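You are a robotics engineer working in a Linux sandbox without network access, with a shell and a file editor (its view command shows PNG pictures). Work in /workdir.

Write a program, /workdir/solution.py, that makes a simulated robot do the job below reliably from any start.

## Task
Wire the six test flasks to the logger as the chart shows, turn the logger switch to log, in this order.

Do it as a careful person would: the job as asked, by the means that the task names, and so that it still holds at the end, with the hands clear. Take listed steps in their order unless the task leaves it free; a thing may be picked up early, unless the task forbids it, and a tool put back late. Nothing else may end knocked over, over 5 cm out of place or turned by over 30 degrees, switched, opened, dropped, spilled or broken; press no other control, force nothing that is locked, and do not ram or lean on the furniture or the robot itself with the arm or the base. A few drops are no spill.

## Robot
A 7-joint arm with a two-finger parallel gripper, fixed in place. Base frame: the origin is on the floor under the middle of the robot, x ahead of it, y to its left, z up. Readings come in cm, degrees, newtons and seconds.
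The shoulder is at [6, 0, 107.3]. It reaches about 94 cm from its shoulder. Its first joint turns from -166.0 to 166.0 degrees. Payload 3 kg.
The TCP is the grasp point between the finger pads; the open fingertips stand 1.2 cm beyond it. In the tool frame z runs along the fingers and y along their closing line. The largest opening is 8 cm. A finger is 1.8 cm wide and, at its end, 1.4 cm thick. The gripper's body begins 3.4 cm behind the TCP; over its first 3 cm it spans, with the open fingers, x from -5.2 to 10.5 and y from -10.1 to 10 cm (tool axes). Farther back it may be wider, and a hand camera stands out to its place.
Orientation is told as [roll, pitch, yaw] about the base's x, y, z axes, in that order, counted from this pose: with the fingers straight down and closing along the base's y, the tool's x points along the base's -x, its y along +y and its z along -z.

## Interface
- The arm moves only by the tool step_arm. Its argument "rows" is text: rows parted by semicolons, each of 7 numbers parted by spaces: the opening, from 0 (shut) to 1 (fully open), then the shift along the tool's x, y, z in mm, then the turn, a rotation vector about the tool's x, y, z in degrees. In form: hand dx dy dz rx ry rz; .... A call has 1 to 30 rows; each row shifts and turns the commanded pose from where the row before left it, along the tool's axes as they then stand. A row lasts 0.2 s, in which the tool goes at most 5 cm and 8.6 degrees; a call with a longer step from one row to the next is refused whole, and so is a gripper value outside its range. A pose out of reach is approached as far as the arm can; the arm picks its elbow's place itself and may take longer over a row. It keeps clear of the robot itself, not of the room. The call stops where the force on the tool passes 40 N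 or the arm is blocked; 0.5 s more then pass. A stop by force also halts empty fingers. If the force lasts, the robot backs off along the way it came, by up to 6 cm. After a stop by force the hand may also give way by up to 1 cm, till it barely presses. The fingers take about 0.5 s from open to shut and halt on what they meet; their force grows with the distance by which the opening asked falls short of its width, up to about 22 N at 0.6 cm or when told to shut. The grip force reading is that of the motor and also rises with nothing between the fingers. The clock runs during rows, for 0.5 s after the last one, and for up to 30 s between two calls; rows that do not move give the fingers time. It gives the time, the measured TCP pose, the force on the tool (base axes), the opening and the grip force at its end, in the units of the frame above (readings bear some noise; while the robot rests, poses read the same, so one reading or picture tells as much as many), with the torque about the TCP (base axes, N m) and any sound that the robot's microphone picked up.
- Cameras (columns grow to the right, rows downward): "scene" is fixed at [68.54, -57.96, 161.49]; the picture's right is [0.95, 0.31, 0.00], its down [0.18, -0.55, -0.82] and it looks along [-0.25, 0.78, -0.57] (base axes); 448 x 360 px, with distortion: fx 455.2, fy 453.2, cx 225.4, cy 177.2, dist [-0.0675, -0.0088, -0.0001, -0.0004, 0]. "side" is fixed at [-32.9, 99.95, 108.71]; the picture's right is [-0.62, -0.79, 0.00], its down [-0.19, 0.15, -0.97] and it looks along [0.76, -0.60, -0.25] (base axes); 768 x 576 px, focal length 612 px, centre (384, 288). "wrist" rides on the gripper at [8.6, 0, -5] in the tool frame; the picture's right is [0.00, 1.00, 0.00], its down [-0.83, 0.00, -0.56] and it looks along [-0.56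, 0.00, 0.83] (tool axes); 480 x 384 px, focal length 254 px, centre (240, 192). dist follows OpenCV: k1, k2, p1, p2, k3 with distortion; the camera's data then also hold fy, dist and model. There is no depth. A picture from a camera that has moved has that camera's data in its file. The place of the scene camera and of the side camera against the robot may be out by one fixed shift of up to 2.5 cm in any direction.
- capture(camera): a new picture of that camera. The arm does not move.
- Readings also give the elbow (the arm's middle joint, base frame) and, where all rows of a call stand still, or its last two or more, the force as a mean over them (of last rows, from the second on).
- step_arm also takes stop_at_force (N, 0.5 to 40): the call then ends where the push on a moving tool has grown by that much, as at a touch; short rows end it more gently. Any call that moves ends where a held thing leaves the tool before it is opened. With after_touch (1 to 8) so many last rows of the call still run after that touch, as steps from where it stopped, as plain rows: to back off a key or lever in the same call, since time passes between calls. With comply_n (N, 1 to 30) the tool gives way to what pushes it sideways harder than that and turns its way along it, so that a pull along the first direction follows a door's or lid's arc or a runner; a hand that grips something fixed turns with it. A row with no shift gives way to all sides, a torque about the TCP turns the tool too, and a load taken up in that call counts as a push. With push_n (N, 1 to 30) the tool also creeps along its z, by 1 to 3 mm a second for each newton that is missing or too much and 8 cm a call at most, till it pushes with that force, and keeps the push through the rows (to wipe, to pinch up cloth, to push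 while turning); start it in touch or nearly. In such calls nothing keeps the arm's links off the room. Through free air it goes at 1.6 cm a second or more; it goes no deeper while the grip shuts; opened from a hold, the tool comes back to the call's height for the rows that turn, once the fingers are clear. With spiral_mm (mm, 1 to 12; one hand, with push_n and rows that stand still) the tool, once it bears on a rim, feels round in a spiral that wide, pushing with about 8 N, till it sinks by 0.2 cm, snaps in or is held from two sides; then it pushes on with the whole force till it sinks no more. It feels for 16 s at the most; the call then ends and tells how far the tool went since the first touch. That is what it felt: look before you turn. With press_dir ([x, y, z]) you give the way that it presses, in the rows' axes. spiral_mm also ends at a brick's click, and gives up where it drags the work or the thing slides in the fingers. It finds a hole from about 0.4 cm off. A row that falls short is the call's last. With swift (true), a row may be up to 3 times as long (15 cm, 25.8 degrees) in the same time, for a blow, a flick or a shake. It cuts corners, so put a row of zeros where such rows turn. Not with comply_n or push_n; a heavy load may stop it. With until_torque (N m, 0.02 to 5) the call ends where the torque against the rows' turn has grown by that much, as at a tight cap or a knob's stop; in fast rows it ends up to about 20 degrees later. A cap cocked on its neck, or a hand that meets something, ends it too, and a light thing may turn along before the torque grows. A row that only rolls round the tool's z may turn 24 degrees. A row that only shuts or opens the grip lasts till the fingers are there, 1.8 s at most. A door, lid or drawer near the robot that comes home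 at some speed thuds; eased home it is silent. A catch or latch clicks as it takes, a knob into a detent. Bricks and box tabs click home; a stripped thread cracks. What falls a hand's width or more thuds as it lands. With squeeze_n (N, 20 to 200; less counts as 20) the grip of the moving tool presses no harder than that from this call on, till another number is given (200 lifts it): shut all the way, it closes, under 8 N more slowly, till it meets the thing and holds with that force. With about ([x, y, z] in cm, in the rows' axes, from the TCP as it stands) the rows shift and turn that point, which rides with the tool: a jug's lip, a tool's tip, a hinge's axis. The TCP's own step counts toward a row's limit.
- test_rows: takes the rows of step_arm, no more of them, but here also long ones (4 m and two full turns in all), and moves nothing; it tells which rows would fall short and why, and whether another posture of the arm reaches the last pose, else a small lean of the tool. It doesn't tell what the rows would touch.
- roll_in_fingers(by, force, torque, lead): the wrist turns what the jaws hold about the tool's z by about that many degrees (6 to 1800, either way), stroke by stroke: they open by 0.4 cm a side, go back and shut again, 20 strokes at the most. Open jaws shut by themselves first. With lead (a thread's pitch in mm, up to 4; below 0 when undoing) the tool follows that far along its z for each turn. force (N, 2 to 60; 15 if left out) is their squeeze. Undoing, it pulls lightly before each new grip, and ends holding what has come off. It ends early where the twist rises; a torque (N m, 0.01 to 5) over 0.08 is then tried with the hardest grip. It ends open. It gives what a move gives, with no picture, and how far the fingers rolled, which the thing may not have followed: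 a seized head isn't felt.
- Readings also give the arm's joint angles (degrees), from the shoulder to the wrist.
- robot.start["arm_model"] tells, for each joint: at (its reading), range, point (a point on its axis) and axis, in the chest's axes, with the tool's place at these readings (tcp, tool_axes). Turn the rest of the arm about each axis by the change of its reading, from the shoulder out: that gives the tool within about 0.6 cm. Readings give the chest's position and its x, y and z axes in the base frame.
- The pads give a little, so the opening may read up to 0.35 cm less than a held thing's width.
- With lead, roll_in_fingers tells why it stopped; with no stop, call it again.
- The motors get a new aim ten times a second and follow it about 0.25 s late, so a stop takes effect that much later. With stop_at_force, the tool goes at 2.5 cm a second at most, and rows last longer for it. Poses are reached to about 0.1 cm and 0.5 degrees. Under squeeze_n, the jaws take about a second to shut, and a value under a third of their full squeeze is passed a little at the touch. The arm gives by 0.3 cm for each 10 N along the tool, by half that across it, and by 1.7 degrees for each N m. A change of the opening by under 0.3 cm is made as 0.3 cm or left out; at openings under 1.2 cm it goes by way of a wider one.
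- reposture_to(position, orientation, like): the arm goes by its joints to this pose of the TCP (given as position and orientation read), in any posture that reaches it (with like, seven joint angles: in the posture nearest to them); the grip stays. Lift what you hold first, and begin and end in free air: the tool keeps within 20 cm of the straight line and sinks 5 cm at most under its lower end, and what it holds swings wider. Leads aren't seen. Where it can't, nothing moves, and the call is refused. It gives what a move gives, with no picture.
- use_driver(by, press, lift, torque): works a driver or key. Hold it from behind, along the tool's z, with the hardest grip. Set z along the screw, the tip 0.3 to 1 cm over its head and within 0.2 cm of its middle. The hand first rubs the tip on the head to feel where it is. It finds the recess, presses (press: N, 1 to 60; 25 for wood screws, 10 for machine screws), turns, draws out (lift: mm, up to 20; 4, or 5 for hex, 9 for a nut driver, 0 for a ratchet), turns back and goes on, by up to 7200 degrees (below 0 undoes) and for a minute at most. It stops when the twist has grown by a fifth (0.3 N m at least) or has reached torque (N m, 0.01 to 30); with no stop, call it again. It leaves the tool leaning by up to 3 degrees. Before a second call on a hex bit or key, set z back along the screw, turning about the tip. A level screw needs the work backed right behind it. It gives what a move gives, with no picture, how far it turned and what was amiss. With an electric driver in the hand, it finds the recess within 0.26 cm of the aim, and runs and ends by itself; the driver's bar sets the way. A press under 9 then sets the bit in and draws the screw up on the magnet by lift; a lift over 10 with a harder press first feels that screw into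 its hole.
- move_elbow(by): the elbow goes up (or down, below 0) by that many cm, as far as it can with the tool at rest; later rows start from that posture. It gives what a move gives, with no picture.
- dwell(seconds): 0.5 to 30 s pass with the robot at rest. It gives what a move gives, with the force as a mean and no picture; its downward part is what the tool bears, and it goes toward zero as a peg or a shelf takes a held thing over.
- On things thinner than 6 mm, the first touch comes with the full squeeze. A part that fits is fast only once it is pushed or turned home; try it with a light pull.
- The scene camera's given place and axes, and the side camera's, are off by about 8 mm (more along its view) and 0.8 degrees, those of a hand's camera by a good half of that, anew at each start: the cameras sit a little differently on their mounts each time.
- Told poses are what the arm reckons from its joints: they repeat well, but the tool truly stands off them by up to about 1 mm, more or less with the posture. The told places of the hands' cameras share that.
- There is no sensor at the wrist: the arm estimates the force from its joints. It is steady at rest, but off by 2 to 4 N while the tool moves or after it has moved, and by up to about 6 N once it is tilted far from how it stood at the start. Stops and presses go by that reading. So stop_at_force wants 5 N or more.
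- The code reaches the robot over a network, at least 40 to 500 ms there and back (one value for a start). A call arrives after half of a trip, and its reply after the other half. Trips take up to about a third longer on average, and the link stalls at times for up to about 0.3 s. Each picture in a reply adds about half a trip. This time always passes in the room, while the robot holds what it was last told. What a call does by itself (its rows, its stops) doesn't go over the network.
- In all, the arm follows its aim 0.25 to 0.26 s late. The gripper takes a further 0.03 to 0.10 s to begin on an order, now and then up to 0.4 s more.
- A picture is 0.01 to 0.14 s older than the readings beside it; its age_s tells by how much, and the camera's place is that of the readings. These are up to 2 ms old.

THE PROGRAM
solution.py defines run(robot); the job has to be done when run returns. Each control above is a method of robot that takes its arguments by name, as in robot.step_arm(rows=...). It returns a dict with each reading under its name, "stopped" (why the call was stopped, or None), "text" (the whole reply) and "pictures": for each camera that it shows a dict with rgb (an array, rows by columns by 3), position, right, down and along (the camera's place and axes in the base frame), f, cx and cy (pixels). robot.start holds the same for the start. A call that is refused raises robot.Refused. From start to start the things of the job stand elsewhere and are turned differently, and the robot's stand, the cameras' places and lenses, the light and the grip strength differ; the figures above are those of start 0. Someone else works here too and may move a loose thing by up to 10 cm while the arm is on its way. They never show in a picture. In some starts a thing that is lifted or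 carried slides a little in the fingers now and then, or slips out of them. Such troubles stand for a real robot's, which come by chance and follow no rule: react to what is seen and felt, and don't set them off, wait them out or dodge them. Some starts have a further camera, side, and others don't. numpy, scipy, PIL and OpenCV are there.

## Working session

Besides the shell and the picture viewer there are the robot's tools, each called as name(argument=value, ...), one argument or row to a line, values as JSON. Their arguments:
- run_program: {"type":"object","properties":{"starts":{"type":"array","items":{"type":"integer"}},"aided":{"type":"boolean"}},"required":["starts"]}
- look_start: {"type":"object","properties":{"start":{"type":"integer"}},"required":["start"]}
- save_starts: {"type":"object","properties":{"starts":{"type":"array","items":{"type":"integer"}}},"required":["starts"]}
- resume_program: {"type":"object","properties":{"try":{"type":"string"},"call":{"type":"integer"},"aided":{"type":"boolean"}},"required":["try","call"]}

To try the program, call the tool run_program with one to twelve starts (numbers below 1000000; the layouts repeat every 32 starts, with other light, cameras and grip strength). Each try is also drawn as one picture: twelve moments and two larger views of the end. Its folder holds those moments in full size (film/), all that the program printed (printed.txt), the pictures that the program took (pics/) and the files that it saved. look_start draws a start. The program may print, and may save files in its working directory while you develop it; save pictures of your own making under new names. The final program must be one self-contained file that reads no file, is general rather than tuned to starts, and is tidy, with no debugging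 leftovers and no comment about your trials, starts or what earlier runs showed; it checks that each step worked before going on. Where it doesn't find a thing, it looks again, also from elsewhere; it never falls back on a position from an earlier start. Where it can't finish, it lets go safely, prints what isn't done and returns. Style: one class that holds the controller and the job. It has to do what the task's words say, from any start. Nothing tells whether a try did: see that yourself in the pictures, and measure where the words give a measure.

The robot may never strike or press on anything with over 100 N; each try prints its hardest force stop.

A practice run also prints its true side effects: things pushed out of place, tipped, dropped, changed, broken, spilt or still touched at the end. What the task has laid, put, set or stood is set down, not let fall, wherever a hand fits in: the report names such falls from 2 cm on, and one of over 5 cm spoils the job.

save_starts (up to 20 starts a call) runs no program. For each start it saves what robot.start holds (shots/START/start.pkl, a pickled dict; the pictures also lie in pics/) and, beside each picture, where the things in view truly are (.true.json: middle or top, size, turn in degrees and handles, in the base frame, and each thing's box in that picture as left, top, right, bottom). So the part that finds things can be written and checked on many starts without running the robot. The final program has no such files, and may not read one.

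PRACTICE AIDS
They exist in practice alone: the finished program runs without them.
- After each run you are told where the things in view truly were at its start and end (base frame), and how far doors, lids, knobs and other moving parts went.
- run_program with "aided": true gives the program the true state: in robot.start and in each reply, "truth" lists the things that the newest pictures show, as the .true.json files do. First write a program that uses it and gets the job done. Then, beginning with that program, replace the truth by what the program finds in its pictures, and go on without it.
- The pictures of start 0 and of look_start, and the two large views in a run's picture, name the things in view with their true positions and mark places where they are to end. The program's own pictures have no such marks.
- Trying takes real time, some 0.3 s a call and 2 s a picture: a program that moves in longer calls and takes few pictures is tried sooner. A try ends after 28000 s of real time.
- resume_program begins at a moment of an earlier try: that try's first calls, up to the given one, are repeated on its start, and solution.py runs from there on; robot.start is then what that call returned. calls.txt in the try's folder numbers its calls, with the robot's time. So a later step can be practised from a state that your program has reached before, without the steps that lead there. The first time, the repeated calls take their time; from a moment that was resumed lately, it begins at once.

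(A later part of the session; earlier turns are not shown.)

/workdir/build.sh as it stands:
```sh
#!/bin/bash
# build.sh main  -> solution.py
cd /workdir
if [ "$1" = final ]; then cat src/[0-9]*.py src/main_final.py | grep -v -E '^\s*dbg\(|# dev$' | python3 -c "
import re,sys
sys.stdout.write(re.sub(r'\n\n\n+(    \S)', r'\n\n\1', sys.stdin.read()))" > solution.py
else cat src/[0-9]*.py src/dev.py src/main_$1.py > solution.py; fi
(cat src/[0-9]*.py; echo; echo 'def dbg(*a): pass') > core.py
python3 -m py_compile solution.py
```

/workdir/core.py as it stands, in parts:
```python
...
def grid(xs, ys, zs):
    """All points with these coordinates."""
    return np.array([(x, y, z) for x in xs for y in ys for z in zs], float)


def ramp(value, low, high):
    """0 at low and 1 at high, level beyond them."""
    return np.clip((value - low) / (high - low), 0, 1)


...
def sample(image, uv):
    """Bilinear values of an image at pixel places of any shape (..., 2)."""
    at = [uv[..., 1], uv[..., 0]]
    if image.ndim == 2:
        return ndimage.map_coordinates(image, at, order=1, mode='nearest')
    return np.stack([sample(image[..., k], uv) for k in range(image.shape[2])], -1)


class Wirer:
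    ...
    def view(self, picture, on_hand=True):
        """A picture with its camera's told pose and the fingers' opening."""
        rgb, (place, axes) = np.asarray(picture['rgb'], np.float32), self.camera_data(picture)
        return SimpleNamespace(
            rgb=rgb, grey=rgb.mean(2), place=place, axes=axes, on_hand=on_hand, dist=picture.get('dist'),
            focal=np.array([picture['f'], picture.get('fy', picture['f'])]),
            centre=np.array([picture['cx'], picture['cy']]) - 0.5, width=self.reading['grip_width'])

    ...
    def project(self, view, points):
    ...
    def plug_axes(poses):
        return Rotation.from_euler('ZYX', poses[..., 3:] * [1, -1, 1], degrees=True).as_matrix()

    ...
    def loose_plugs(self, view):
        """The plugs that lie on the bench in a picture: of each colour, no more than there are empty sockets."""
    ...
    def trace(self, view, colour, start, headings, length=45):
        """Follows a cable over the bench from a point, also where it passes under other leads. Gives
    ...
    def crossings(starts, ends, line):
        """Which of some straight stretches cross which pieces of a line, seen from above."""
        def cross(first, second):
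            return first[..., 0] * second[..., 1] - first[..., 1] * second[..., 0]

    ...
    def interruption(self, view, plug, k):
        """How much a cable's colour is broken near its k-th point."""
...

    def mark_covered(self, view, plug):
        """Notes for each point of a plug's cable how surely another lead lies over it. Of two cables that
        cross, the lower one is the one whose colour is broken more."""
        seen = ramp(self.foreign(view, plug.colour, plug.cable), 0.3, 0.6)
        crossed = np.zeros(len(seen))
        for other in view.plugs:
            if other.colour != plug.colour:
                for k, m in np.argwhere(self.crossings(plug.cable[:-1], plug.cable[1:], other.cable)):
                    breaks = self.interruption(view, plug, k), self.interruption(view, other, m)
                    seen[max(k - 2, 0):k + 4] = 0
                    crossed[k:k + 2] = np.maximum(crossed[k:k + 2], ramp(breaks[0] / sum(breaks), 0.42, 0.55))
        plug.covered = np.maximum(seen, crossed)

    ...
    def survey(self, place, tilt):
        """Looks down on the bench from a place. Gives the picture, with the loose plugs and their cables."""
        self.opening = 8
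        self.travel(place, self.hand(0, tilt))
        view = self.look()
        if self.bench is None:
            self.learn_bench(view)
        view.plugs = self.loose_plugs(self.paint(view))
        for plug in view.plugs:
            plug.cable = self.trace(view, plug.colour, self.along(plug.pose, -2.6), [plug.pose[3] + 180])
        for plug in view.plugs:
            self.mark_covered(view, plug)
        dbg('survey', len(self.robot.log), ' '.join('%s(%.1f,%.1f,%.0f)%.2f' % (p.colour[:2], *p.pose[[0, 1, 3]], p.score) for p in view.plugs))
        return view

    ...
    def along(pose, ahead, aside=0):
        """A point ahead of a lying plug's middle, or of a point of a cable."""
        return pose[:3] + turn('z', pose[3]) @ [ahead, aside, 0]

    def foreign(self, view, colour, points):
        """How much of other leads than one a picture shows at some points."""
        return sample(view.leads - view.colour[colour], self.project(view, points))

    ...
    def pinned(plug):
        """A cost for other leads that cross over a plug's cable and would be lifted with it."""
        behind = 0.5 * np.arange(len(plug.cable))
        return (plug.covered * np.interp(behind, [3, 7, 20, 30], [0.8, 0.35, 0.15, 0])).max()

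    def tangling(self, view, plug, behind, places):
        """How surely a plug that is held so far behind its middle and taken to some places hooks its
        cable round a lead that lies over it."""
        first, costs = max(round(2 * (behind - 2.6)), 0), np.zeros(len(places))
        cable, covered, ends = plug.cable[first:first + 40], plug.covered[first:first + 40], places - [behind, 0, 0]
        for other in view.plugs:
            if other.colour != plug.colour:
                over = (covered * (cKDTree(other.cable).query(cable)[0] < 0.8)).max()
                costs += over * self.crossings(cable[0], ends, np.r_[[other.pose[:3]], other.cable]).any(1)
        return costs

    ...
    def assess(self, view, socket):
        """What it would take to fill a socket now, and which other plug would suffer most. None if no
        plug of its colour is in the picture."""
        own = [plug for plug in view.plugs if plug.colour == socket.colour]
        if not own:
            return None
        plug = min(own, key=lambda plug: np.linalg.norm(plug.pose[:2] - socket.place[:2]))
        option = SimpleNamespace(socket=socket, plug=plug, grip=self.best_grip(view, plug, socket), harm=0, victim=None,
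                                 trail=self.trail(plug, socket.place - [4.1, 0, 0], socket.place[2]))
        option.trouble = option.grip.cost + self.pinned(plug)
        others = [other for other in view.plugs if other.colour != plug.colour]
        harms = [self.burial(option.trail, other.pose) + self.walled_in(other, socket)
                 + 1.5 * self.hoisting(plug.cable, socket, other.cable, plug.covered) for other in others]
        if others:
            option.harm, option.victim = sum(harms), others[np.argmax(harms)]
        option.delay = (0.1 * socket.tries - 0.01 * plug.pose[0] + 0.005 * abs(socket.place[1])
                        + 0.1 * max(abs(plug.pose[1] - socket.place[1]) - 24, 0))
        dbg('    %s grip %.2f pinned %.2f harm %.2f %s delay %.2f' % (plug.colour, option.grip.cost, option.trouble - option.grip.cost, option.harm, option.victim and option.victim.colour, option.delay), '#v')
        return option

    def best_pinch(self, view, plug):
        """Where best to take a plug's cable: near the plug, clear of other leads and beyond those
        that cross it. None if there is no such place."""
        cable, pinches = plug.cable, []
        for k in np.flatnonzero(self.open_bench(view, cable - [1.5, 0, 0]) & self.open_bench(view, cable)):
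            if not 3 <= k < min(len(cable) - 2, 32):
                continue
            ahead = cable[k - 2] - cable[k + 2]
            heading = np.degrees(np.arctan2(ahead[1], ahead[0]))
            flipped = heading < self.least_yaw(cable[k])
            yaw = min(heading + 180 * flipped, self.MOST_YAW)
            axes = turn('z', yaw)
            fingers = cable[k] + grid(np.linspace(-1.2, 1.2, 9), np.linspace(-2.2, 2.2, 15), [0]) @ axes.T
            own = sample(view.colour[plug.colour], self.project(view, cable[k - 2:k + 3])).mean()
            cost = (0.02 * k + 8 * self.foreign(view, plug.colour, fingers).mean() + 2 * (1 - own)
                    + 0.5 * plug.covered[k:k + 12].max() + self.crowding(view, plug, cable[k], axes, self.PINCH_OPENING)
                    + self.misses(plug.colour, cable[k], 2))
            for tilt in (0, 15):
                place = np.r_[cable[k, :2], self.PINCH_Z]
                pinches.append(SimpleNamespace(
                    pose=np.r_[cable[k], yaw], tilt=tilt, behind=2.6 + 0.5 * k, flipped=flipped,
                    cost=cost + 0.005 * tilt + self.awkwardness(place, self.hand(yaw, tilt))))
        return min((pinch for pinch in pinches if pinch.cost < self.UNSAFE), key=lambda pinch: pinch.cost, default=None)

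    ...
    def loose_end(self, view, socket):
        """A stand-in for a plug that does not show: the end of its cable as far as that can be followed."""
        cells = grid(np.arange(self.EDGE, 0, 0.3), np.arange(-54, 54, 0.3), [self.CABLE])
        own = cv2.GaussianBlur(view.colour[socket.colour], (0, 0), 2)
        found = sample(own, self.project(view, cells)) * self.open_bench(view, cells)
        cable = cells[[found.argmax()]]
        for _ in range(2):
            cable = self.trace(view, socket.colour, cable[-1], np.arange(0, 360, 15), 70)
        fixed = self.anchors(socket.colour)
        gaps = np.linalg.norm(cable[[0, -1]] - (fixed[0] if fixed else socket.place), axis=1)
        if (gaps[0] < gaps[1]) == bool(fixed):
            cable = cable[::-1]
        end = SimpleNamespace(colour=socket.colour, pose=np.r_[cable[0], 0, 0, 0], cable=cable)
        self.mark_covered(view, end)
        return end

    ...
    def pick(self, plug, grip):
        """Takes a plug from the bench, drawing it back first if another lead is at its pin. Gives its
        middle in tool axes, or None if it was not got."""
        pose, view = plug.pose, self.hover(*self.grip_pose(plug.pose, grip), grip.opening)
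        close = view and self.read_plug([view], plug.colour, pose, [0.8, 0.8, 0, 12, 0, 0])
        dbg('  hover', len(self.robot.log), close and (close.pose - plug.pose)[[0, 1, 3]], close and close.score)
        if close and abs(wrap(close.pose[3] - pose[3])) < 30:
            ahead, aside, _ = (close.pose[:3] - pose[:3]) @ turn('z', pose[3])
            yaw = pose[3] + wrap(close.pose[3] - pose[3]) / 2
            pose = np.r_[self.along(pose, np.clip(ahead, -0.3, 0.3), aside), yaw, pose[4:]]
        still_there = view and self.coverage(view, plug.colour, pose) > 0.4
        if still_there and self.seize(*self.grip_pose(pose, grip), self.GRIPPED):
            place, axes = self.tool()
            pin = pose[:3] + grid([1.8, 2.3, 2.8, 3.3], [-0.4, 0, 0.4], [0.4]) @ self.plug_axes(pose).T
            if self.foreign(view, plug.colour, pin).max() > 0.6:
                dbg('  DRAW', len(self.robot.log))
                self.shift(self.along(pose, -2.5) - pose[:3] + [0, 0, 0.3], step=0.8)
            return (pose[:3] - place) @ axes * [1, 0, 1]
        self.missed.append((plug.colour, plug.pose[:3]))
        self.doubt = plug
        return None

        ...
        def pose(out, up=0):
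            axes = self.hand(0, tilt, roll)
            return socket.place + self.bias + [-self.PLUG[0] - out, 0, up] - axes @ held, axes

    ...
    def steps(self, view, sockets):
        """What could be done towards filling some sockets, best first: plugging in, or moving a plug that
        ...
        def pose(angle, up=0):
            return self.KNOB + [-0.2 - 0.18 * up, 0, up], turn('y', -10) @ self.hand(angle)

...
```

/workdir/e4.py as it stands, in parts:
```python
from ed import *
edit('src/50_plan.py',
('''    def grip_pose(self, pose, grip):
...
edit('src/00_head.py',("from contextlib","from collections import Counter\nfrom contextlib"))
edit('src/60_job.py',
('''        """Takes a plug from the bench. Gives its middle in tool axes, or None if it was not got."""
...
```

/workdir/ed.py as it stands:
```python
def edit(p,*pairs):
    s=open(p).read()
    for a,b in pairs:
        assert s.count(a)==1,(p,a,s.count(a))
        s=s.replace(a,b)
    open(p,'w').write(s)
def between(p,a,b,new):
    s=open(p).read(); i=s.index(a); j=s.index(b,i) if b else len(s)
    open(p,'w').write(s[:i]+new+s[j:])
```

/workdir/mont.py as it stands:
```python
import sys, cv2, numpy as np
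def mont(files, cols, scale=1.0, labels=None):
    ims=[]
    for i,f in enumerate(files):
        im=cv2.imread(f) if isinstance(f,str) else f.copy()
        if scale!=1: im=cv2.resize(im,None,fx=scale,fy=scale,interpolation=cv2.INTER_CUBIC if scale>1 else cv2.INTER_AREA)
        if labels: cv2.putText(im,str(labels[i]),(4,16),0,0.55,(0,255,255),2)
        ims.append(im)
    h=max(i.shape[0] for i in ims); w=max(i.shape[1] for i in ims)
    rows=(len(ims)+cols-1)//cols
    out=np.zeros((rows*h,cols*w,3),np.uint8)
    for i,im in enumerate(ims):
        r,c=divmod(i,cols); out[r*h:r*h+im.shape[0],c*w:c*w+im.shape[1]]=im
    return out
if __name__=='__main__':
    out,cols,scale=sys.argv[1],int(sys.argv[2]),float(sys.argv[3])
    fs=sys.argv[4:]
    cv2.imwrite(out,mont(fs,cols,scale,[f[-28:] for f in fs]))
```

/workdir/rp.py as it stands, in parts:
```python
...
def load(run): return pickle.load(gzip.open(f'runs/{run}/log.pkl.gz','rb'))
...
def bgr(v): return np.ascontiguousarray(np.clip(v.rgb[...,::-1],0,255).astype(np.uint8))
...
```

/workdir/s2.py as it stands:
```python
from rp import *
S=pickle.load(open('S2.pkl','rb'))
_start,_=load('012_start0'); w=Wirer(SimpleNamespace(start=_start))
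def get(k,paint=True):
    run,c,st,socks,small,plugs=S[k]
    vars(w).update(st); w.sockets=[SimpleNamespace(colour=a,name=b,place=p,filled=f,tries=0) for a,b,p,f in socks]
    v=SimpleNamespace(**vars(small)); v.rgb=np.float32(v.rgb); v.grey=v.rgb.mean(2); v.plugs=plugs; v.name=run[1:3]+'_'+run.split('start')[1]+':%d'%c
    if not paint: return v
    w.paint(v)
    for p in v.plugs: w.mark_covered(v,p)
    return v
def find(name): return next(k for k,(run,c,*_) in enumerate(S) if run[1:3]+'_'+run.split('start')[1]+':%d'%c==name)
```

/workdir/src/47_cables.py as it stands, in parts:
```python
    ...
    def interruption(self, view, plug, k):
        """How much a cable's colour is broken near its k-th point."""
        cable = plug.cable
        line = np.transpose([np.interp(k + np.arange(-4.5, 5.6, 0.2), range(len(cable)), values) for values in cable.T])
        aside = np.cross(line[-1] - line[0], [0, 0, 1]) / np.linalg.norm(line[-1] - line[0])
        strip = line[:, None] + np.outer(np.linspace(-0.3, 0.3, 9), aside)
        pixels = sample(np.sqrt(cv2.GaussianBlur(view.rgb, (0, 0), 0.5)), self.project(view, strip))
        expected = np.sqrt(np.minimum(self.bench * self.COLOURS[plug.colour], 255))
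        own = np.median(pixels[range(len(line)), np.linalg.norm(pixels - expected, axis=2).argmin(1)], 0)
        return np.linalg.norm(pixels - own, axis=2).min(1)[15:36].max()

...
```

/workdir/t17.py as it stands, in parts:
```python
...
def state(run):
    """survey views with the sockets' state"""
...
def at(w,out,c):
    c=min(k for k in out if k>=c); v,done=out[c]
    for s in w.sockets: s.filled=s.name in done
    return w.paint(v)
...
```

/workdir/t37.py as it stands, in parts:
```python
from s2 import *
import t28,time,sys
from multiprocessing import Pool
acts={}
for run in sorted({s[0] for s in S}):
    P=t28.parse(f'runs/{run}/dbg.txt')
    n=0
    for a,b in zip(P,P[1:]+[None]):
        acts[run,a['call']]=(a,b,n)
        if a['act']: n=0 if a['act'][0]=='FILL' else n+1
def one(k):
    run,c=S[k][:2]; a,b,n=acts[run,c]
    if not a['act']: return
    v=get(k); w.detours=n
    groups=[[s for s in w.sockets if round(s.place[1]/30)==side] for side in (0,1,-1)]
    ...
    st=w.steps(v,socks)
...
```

View /workdir/m.png

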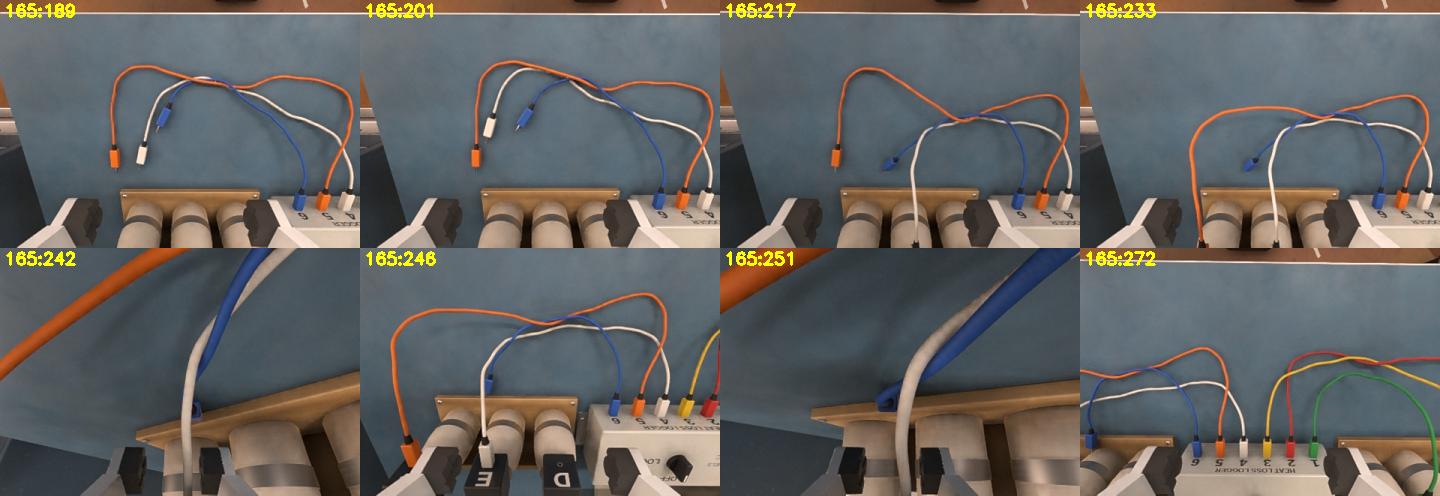

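```bash
cd /workdir && cat > e5.py <<'EOF'
from ed import *
between('src/47_cables.py',"    def mark_covered",None,'''    def covers(self, view, plug):
        """For each other colour, how surely that lead lies over each point of a plug's cable. Of two cables
        that cross, the lower one is the one whose colour is broken more."""
        covers = {colour: ramp(sample(found, self.project(view, plug.cable)), 0.3, 0.6)
                  for colour, found in view.colour.items() if colour != plug.colour}
        for other in view.plugs:
            if other.colour in covers:
                for k, m in np.argwhere(self.crossings(plug.cable[:-1], plug.cable[1:], other.cable)):
                    breaks = self.interruption(view, plug, k), self.interruption(view, other, m)
                    covers[other.colour][max(k - 2, 0):k + 4] = 0
                    covers[other.colour][k:k + 2] = ramp(breaks[0] / sum(breaks), 0.42, 0.55)
        return covers
''')
edit('src/50_plan.py',
("            self.mark_covered(view, plug)\n","            plug.covers = self.covers(view, plug)\n"),
("        self.mark_covered(view, end)\n","        end.covers = self.covers(view, end)\n"),
("        return (plug.covered * np.interp(behind, [3, 7, 20, 30], [0.8, 0.35, 0.15, 0])).max()",
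 "        return (list(plug.covers.values()) * np.interp(behind, [3, 7, 20, 30], [0.8, 0.35, 0.15, 0])).max()"),
("""        cable, covered, ends = plug.cable[first:first + 40], plug.covered[first:first + 40], places - [behind, 0, 0]
        for other in view.plugs:
            if other.colour != plug.colour:
                over = (covered * (cKDTree(other.cable).query(cable)[0] < 0.8)).max()
                costs += over * self.crossings(cable[0], ends, np.r_[[other.pose[:3]], other.cable]).any(1)
""","""        for other in view.plugs:
            if other.colour != plug.colour:
                crossed = self.crossings(plug.cable[first], places - [behind, 0, 0], np.r_[[other.pose[:3]], other.cable])
                costs += plug.covers[other.colour][first:first + 40].max() * crossed.any(1)
"""),
("other.cable, plug.covered) for other in others]","other.cable, plug.covers[other.colour])\n                 for other in others]"),
("        cable, pinches = plug.cable, []\n","        cable, covered, pinches = plug.cable, np.max(list(plug.covers.values()), 0), []\n"),
("0.5 * plug.covered[k:k + 12].max()","0.5 * covered[k:k + 12].max()"),
)
edit('src/60_job.py',
("""            pin = pose[:3] + grid([1.8, 2.3, 2.8, 3.3], [-0.4, 0, 0.4], [0.4]) @ self.plug_axes(pose).T
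            if self.foreign(view, plug.colour, pin).max() > 0.6:
""","""            beside_pin = pose[:3] + grid(np.linspace(1.7, 3.2, 6), [-0.6, 0.6], [0.4]) @ self.plug_axes(pose).T
            if self.foreign(view, plug.colour, beside_pin).max() > 0.6:
"""))
edit('s2.py',("w.mark_covered(v,p)","p.covers=w.covers(v,p)"))
EOF
python3 e5.py && ./build.sh job && cat > t40.py <<'EOF'
from t17 import *
import core,re
core.dbg=lambda *a: print(*a[:1])
def plan(run,calls):
    w,out=state(run)
    for c in calls:
        v=at(w,out,c); v.plugs=w.loose_plugs(v); print(run,v.call)
        for p in v.plugs: p.cable=w.trace(v,p.colour,w.along(p.pose,-2.6),[p.pose[3]+180])
        for p in v.plugs: p.covers=w.covers(v,p)
        groups=[[s for s in w.sockets if round(s.place[1]/30)==side] for side in (0,1,-1)]
        socks=next(g for g in ([s for s in g if not s.filled] for g in groups) if g)
        st=w.steps(v,socks)
        if st: print('   ->',st[0].func.__name__,st[0].args[1].colour)
if __name__=='__main__':
    for a in sys.argv[1:]:
        run,calls=a.split(':'); plan(run,map(int,calls.split(',')))
EOF
python3 t40.py 024_start165:189,201; python3 show.py m.png 6 1 150,80,390,300 024_start160:22,55,84,133,150 024_start165:22; OMP_NUM_THREADS=1 python3 t37.py | tr -s ' ' | tr '\n' ';'
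```

```text
024_start165 189
    blue grip 0.31 pinned 0.57 harm 0.72 white delay 0.25
    white grip 0.00 pinned 0.25 harm 1.50 blue delay 0.23
    orange grip 0.04 pinned 0.04 harm 2.51 white delay 0.27
   -> relocate white
024_start165 201
    blue grip 0.14 pinned 0.41 harm 0.98 white delay 0.25
    white grip 0.21 pinned 0.28 harm 0.57 blue delay 0.28
    orange grip 0.01 pinned 0.10 harm 2.25 white delay 0.27
   -> relocate white
15_46:65 c n0 F white > F yellow;15_51:156 f n0 F white > F blue;16_39:108 c n0 M yellow > F yellow;16_57:77 c n0 M red > F orange;16_57:89 c n1 M green > F orange;16_60:64 c n0 F blue > F red;16_60:80 c n0 M red > F red;16_60:102 c n2 M yellow > M red;16_60:124 c n4 M red > F yellow;16_60:135 c n5 M yellow > F yellow;16_60:146 c n6 M yellow > F yellow;16_63:34 c n0 M orange > M yellow;16_63:46 c n1 F white > M yellow;20_101:67 c n0 M orange > M yellow;20_102:105 c n1 F blue > F white;20_107:178 f n0 F white > F blue;20_124:96 c n0 M red > F red;20_124:118 c n2 M yellow > M red;20_124:152 c n5 M yellow > F red;20_124:166 c n6 M yellow > F red;20_124:177 c n7 M yellow > F yellow;20_124:189 c n8 M red > F yellow;20_156:35 c n0 F red > F white;
```

View /workdir/m.png

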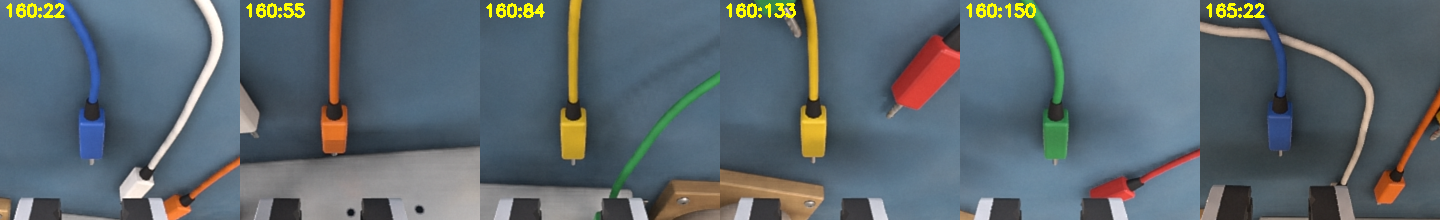

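```bash
cd /workdir && cat > t41.py <<'EOF'
from t17 import *
w,out=state('024_start165'); ims=[]
for c in (189,201):
    v=at(w,out,c); v.plugs=w.loose_plugs(v)
    for p in v.plugs: p.cable=w.trace(v,p.colour,w.along(p.pose,-2.6),[p.pose[3]+180])
    for p in v.plugs:
        p.covers=w.covers(v,p)
        print(c,p.colour,len(p.cable),{k[:2]:[(int(i),round(float(x[i]),1)) for i in np.flatnonzero(x>0.2)] for k,x in p.covers.items() if x.max()>0.2})
        for o in v.plugs:
            if o.colour>p.colour:
                for k,m in np.argwhere(w.crossings(p.cable[:-1],p.cable[1:],o.cable)): print('    x',p.colour,k,o.colour,m,'%.1f %.1f'%(w.interruption(v,p,k),w.interruption(v,o,m)))
    ims.append(cv2.resize(bgr(v)[70:190,150:330],None,fx=4,fy=4,interpolation=cv2.INTER_CUBIC))
cv2.imwrite('m.png',np.hstack(ims))
EOF
python3 t41.py
```

```text
189 blue 84 {'re': [(10, 0.2)], 'or': [(10, 1.0), (11, 1.0)], 'wh': [(13, 0.7), (14, 0.7)]}
    x blue 13 white 31 5.1 4.8
    x blue 23 white 41 0.7 4.8
    x blue 10 orange 46 6.5 0.8
    x blue 22 orange 57 0.7 5.6
189 white 91 {'or': [(27, 1.0), (28, 1.0), (86, 1.0)], 'bl': [(31, 0.5), (32, 0.5), (41, 1.0), (42, 1.0)]}
189 orange 91 {'bl': [(57, 1.0), (58, 1.0)], 'wh': [(55, 1.0), (56, 1.0)]}
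    x orange 45 white 27 0.7 6.2
    x orange 55 white 37 4.6 2.4
201 blue 84 {'or': [(15, 1.0), (16, 1.0)], 'wh': [(13, 1.0), (14, 1.0)]}
    x blue 13 white 31 6.8 4.3
    x blue 36 white 54 0.4 3.8
    x blue 15 orange 52 6.4 0.9
    x blue 24 orange 60 0.7 6.4
201 white 91 {'or': [(23, 1.0), (31, 0.4), (85, 1.0), (86, 1.0)], 'bl': [(54, 1.0), (55, 1.0)]}
201 orange 91 {'re': [(62, 0.7)], 'bl': [(60, 1.0), (61, 1.0)], 'wh': [(46, 1.0), (47, 1.0)]}
    x orange 45 white 26 0.8 0.6
    x orange 46 white 27 0.8 0.6
```

View /workdir/m.png

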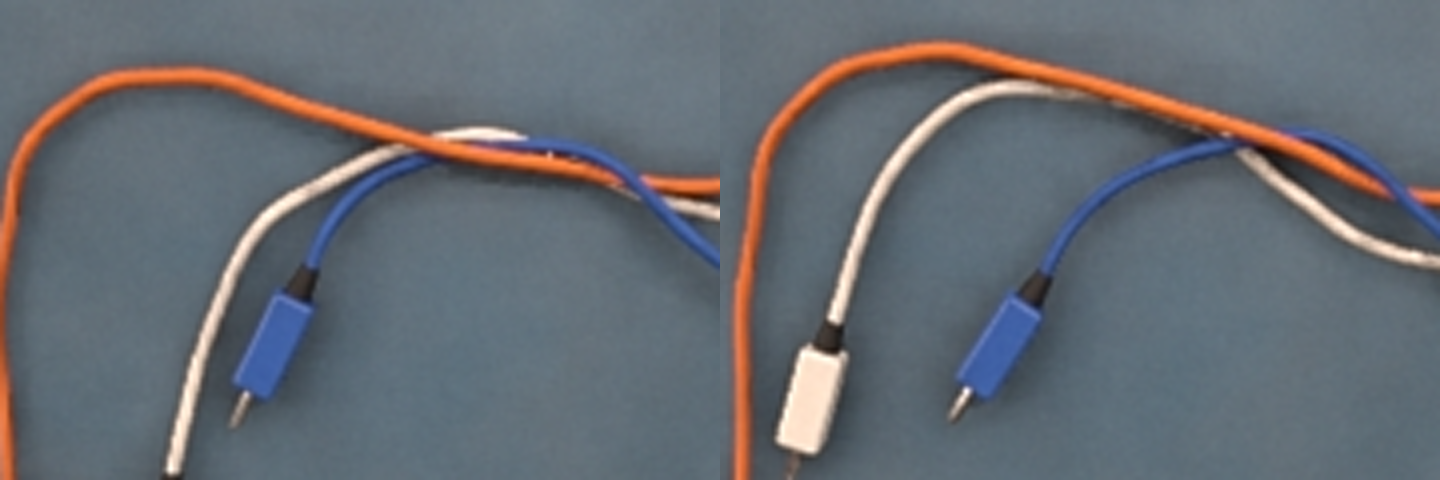

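```bash
cd /workdir && cat > t42.py <<'EOF'
from s2 import *
import t17
from itertools import combinations
def profile(self, view, plug, k):
        cable = plug.cable
        line = np.transpose([np.interp(k + np.arange(-4.5, 5.6, 0.2), range(len(cable)), values) for values in cable.T])
        aside = np.cross(line[-1] - line[0], [0, 0, 1]) / np.linalg.norm(line[-1] - line[0])
        strip = line[:, None] + np.outer(np.linspace(-0.3, 0.3, 9), aside)
        pixels = sample(np.sqrt(cv2.GaussianBlur(view.rgb, (0, 0), 0.5)), self.project(view, strip))
        expected = np.sqrt(np.minimum(self.bench * self.COLOURS[plug.colour], 255))
        own = np.median(pixels[range(len(line)), np.linalg.norm(pixels - expected, axis=2).argmin(1)], 0)
        return np.linalg.norm(pixels - own, axis=2).min(1)
res=[]
def add(w,v,name):
    for a,b in combinations(v.plugs,2):
        if a.colour!=b.colour:
            for k,m in np.argwhere(w.crossings(a.cable[:-1],a.cable[1:],b.cable)):
                x,y=np.int32(w.project(v,a.cable[k]))
                res.append((name,a.colour,b.colour,profile(w,v,a,k),profile(w,v,b,m),np.pad(bgr(v),((20,20),(20,20),(0,0)))[max(y,0):y+40,max(x,0):x+40]))
for k in range(len(S)): v=get(k,False); add(w,v,v.name)
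for run,cs in (('024_start165',(189,201)),):
    W,out=t17.state(run)
    for c in cs:
        v=t17.at(W,out,c); v.plugs=W.loose_plugs(v)
        for p in v.plugs: p.cable=W.trace(v,p.colour,W.along(p.pose,-2.6),[p.pose[3]+180])
        add(W,v,'165:%d'%c)
pickle.dump(res,open('X2.pkl','wb'))
EOF
python3 t42.py; cat > t43.py <<'EOF'
from rp import *
res=pickle.load(open('X2.pkl','rb')); t=np.abs(np.arange(51)-25)*0.1
W={'pm1':t<=1,'pm.5':t<=.5,'tri1.2':np.clip(1-t/1.2,0,1),'trap':ramp(t,1.0,0.3)}
R={n:np.array([(r[3]*x).max()/((r[3]*x).max()+(r[4]*x).max()) for r in res]) for n,x in W.items()}
for n,r in R.items(): print(n,np.histogram(np.abs(r-.5),np.arange(0,.51,.05))[0])
a,b=R['pm1'],R['trap']; ks=np.flatnonzero(np.abs(a-b)>0.08); ims=[];labs=[]
for k in ks:
    r=res[k]
    if r[5].shape[:2]==(40,40): ims.append(cv2.resize(r[5],(160,160),interpolation=cv2.INTER_CUBIC)); labs.append('%s/%s %.2f %.2f'%(r[1][:2],r[2][:2],a[k],b[k]))
cv2.imwrite('m.png',mont(ims[:18],9,1,labs)); print(len(ims))
EOF
python3 t43.py
```

```text
pm1 [ 4  6  5  7 18 30 65 86 62  9]
pm.5 [ 2  7  2  8 15 30 52 82 82 12]
tri1.2 [ 4  3  5  4 18 27 48 75 92 16]
trap [ 2  6  5  4 20 26 51 81 82 15]
27
```

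View /workdir/m.png

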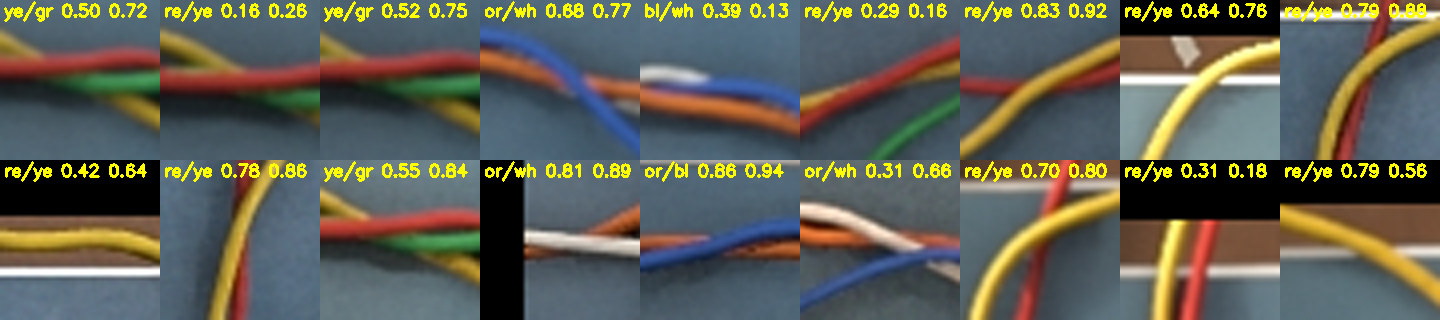

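```bash
cd /workdir && python3 - <<'EOF'
from ed import *
edit('src/47_cables.py',
("""        cable = plug.cable
        line = np.transpose([np.interp(k + np.arange(-4.5, 5.6, 0.2), range(len(cable)), values) for values in cable.T])
""","""        cable, offsets = plug.cable, np.linspace(-5, 5, 51)
        line = np.transpose([np.interp(k + 0.5 + offsets, range(len(cable)), values) for values in cable.T])
"""),
("return np.linalg.norm(pixels - own, axis=2).min(1)[15:36].max()","return (np.linalg.norm(pixels - own, axis=2).min(1) * ramp(np.abs(offsets), 2, 0.6)).max()"),
("ramp(breaks[0] / sum(breaks), 0.42, 0.55)","ramp(breaks[0] / (sum(breaks) + 1e-9), 0.35, 0.6)"))
EOF
./build.sh job; python3 t40.py 024_start165:189,201
```

```text
024_start165 189
    blue grip 0.31 pinned 0.57 harm 0.72 white delay 0.25
    white grip 0.00 pinned 0.25 harm 1.50 blue delay 0.23
    orange grip 0.04 pinned 0.02 harm 2.19 blue delay 0.27
   -> relocate blue
024_start165 201
    blue grip 0.14 pinned 0.34 harm 0.06 white delay 0.25
    white grip 0.21 pinned 0.28 harm 1.65 blue delay 0.28
    orange grip 0.01 pinned 0.04 harm 1.52 blue delay 0.27
   -> fill blue
```

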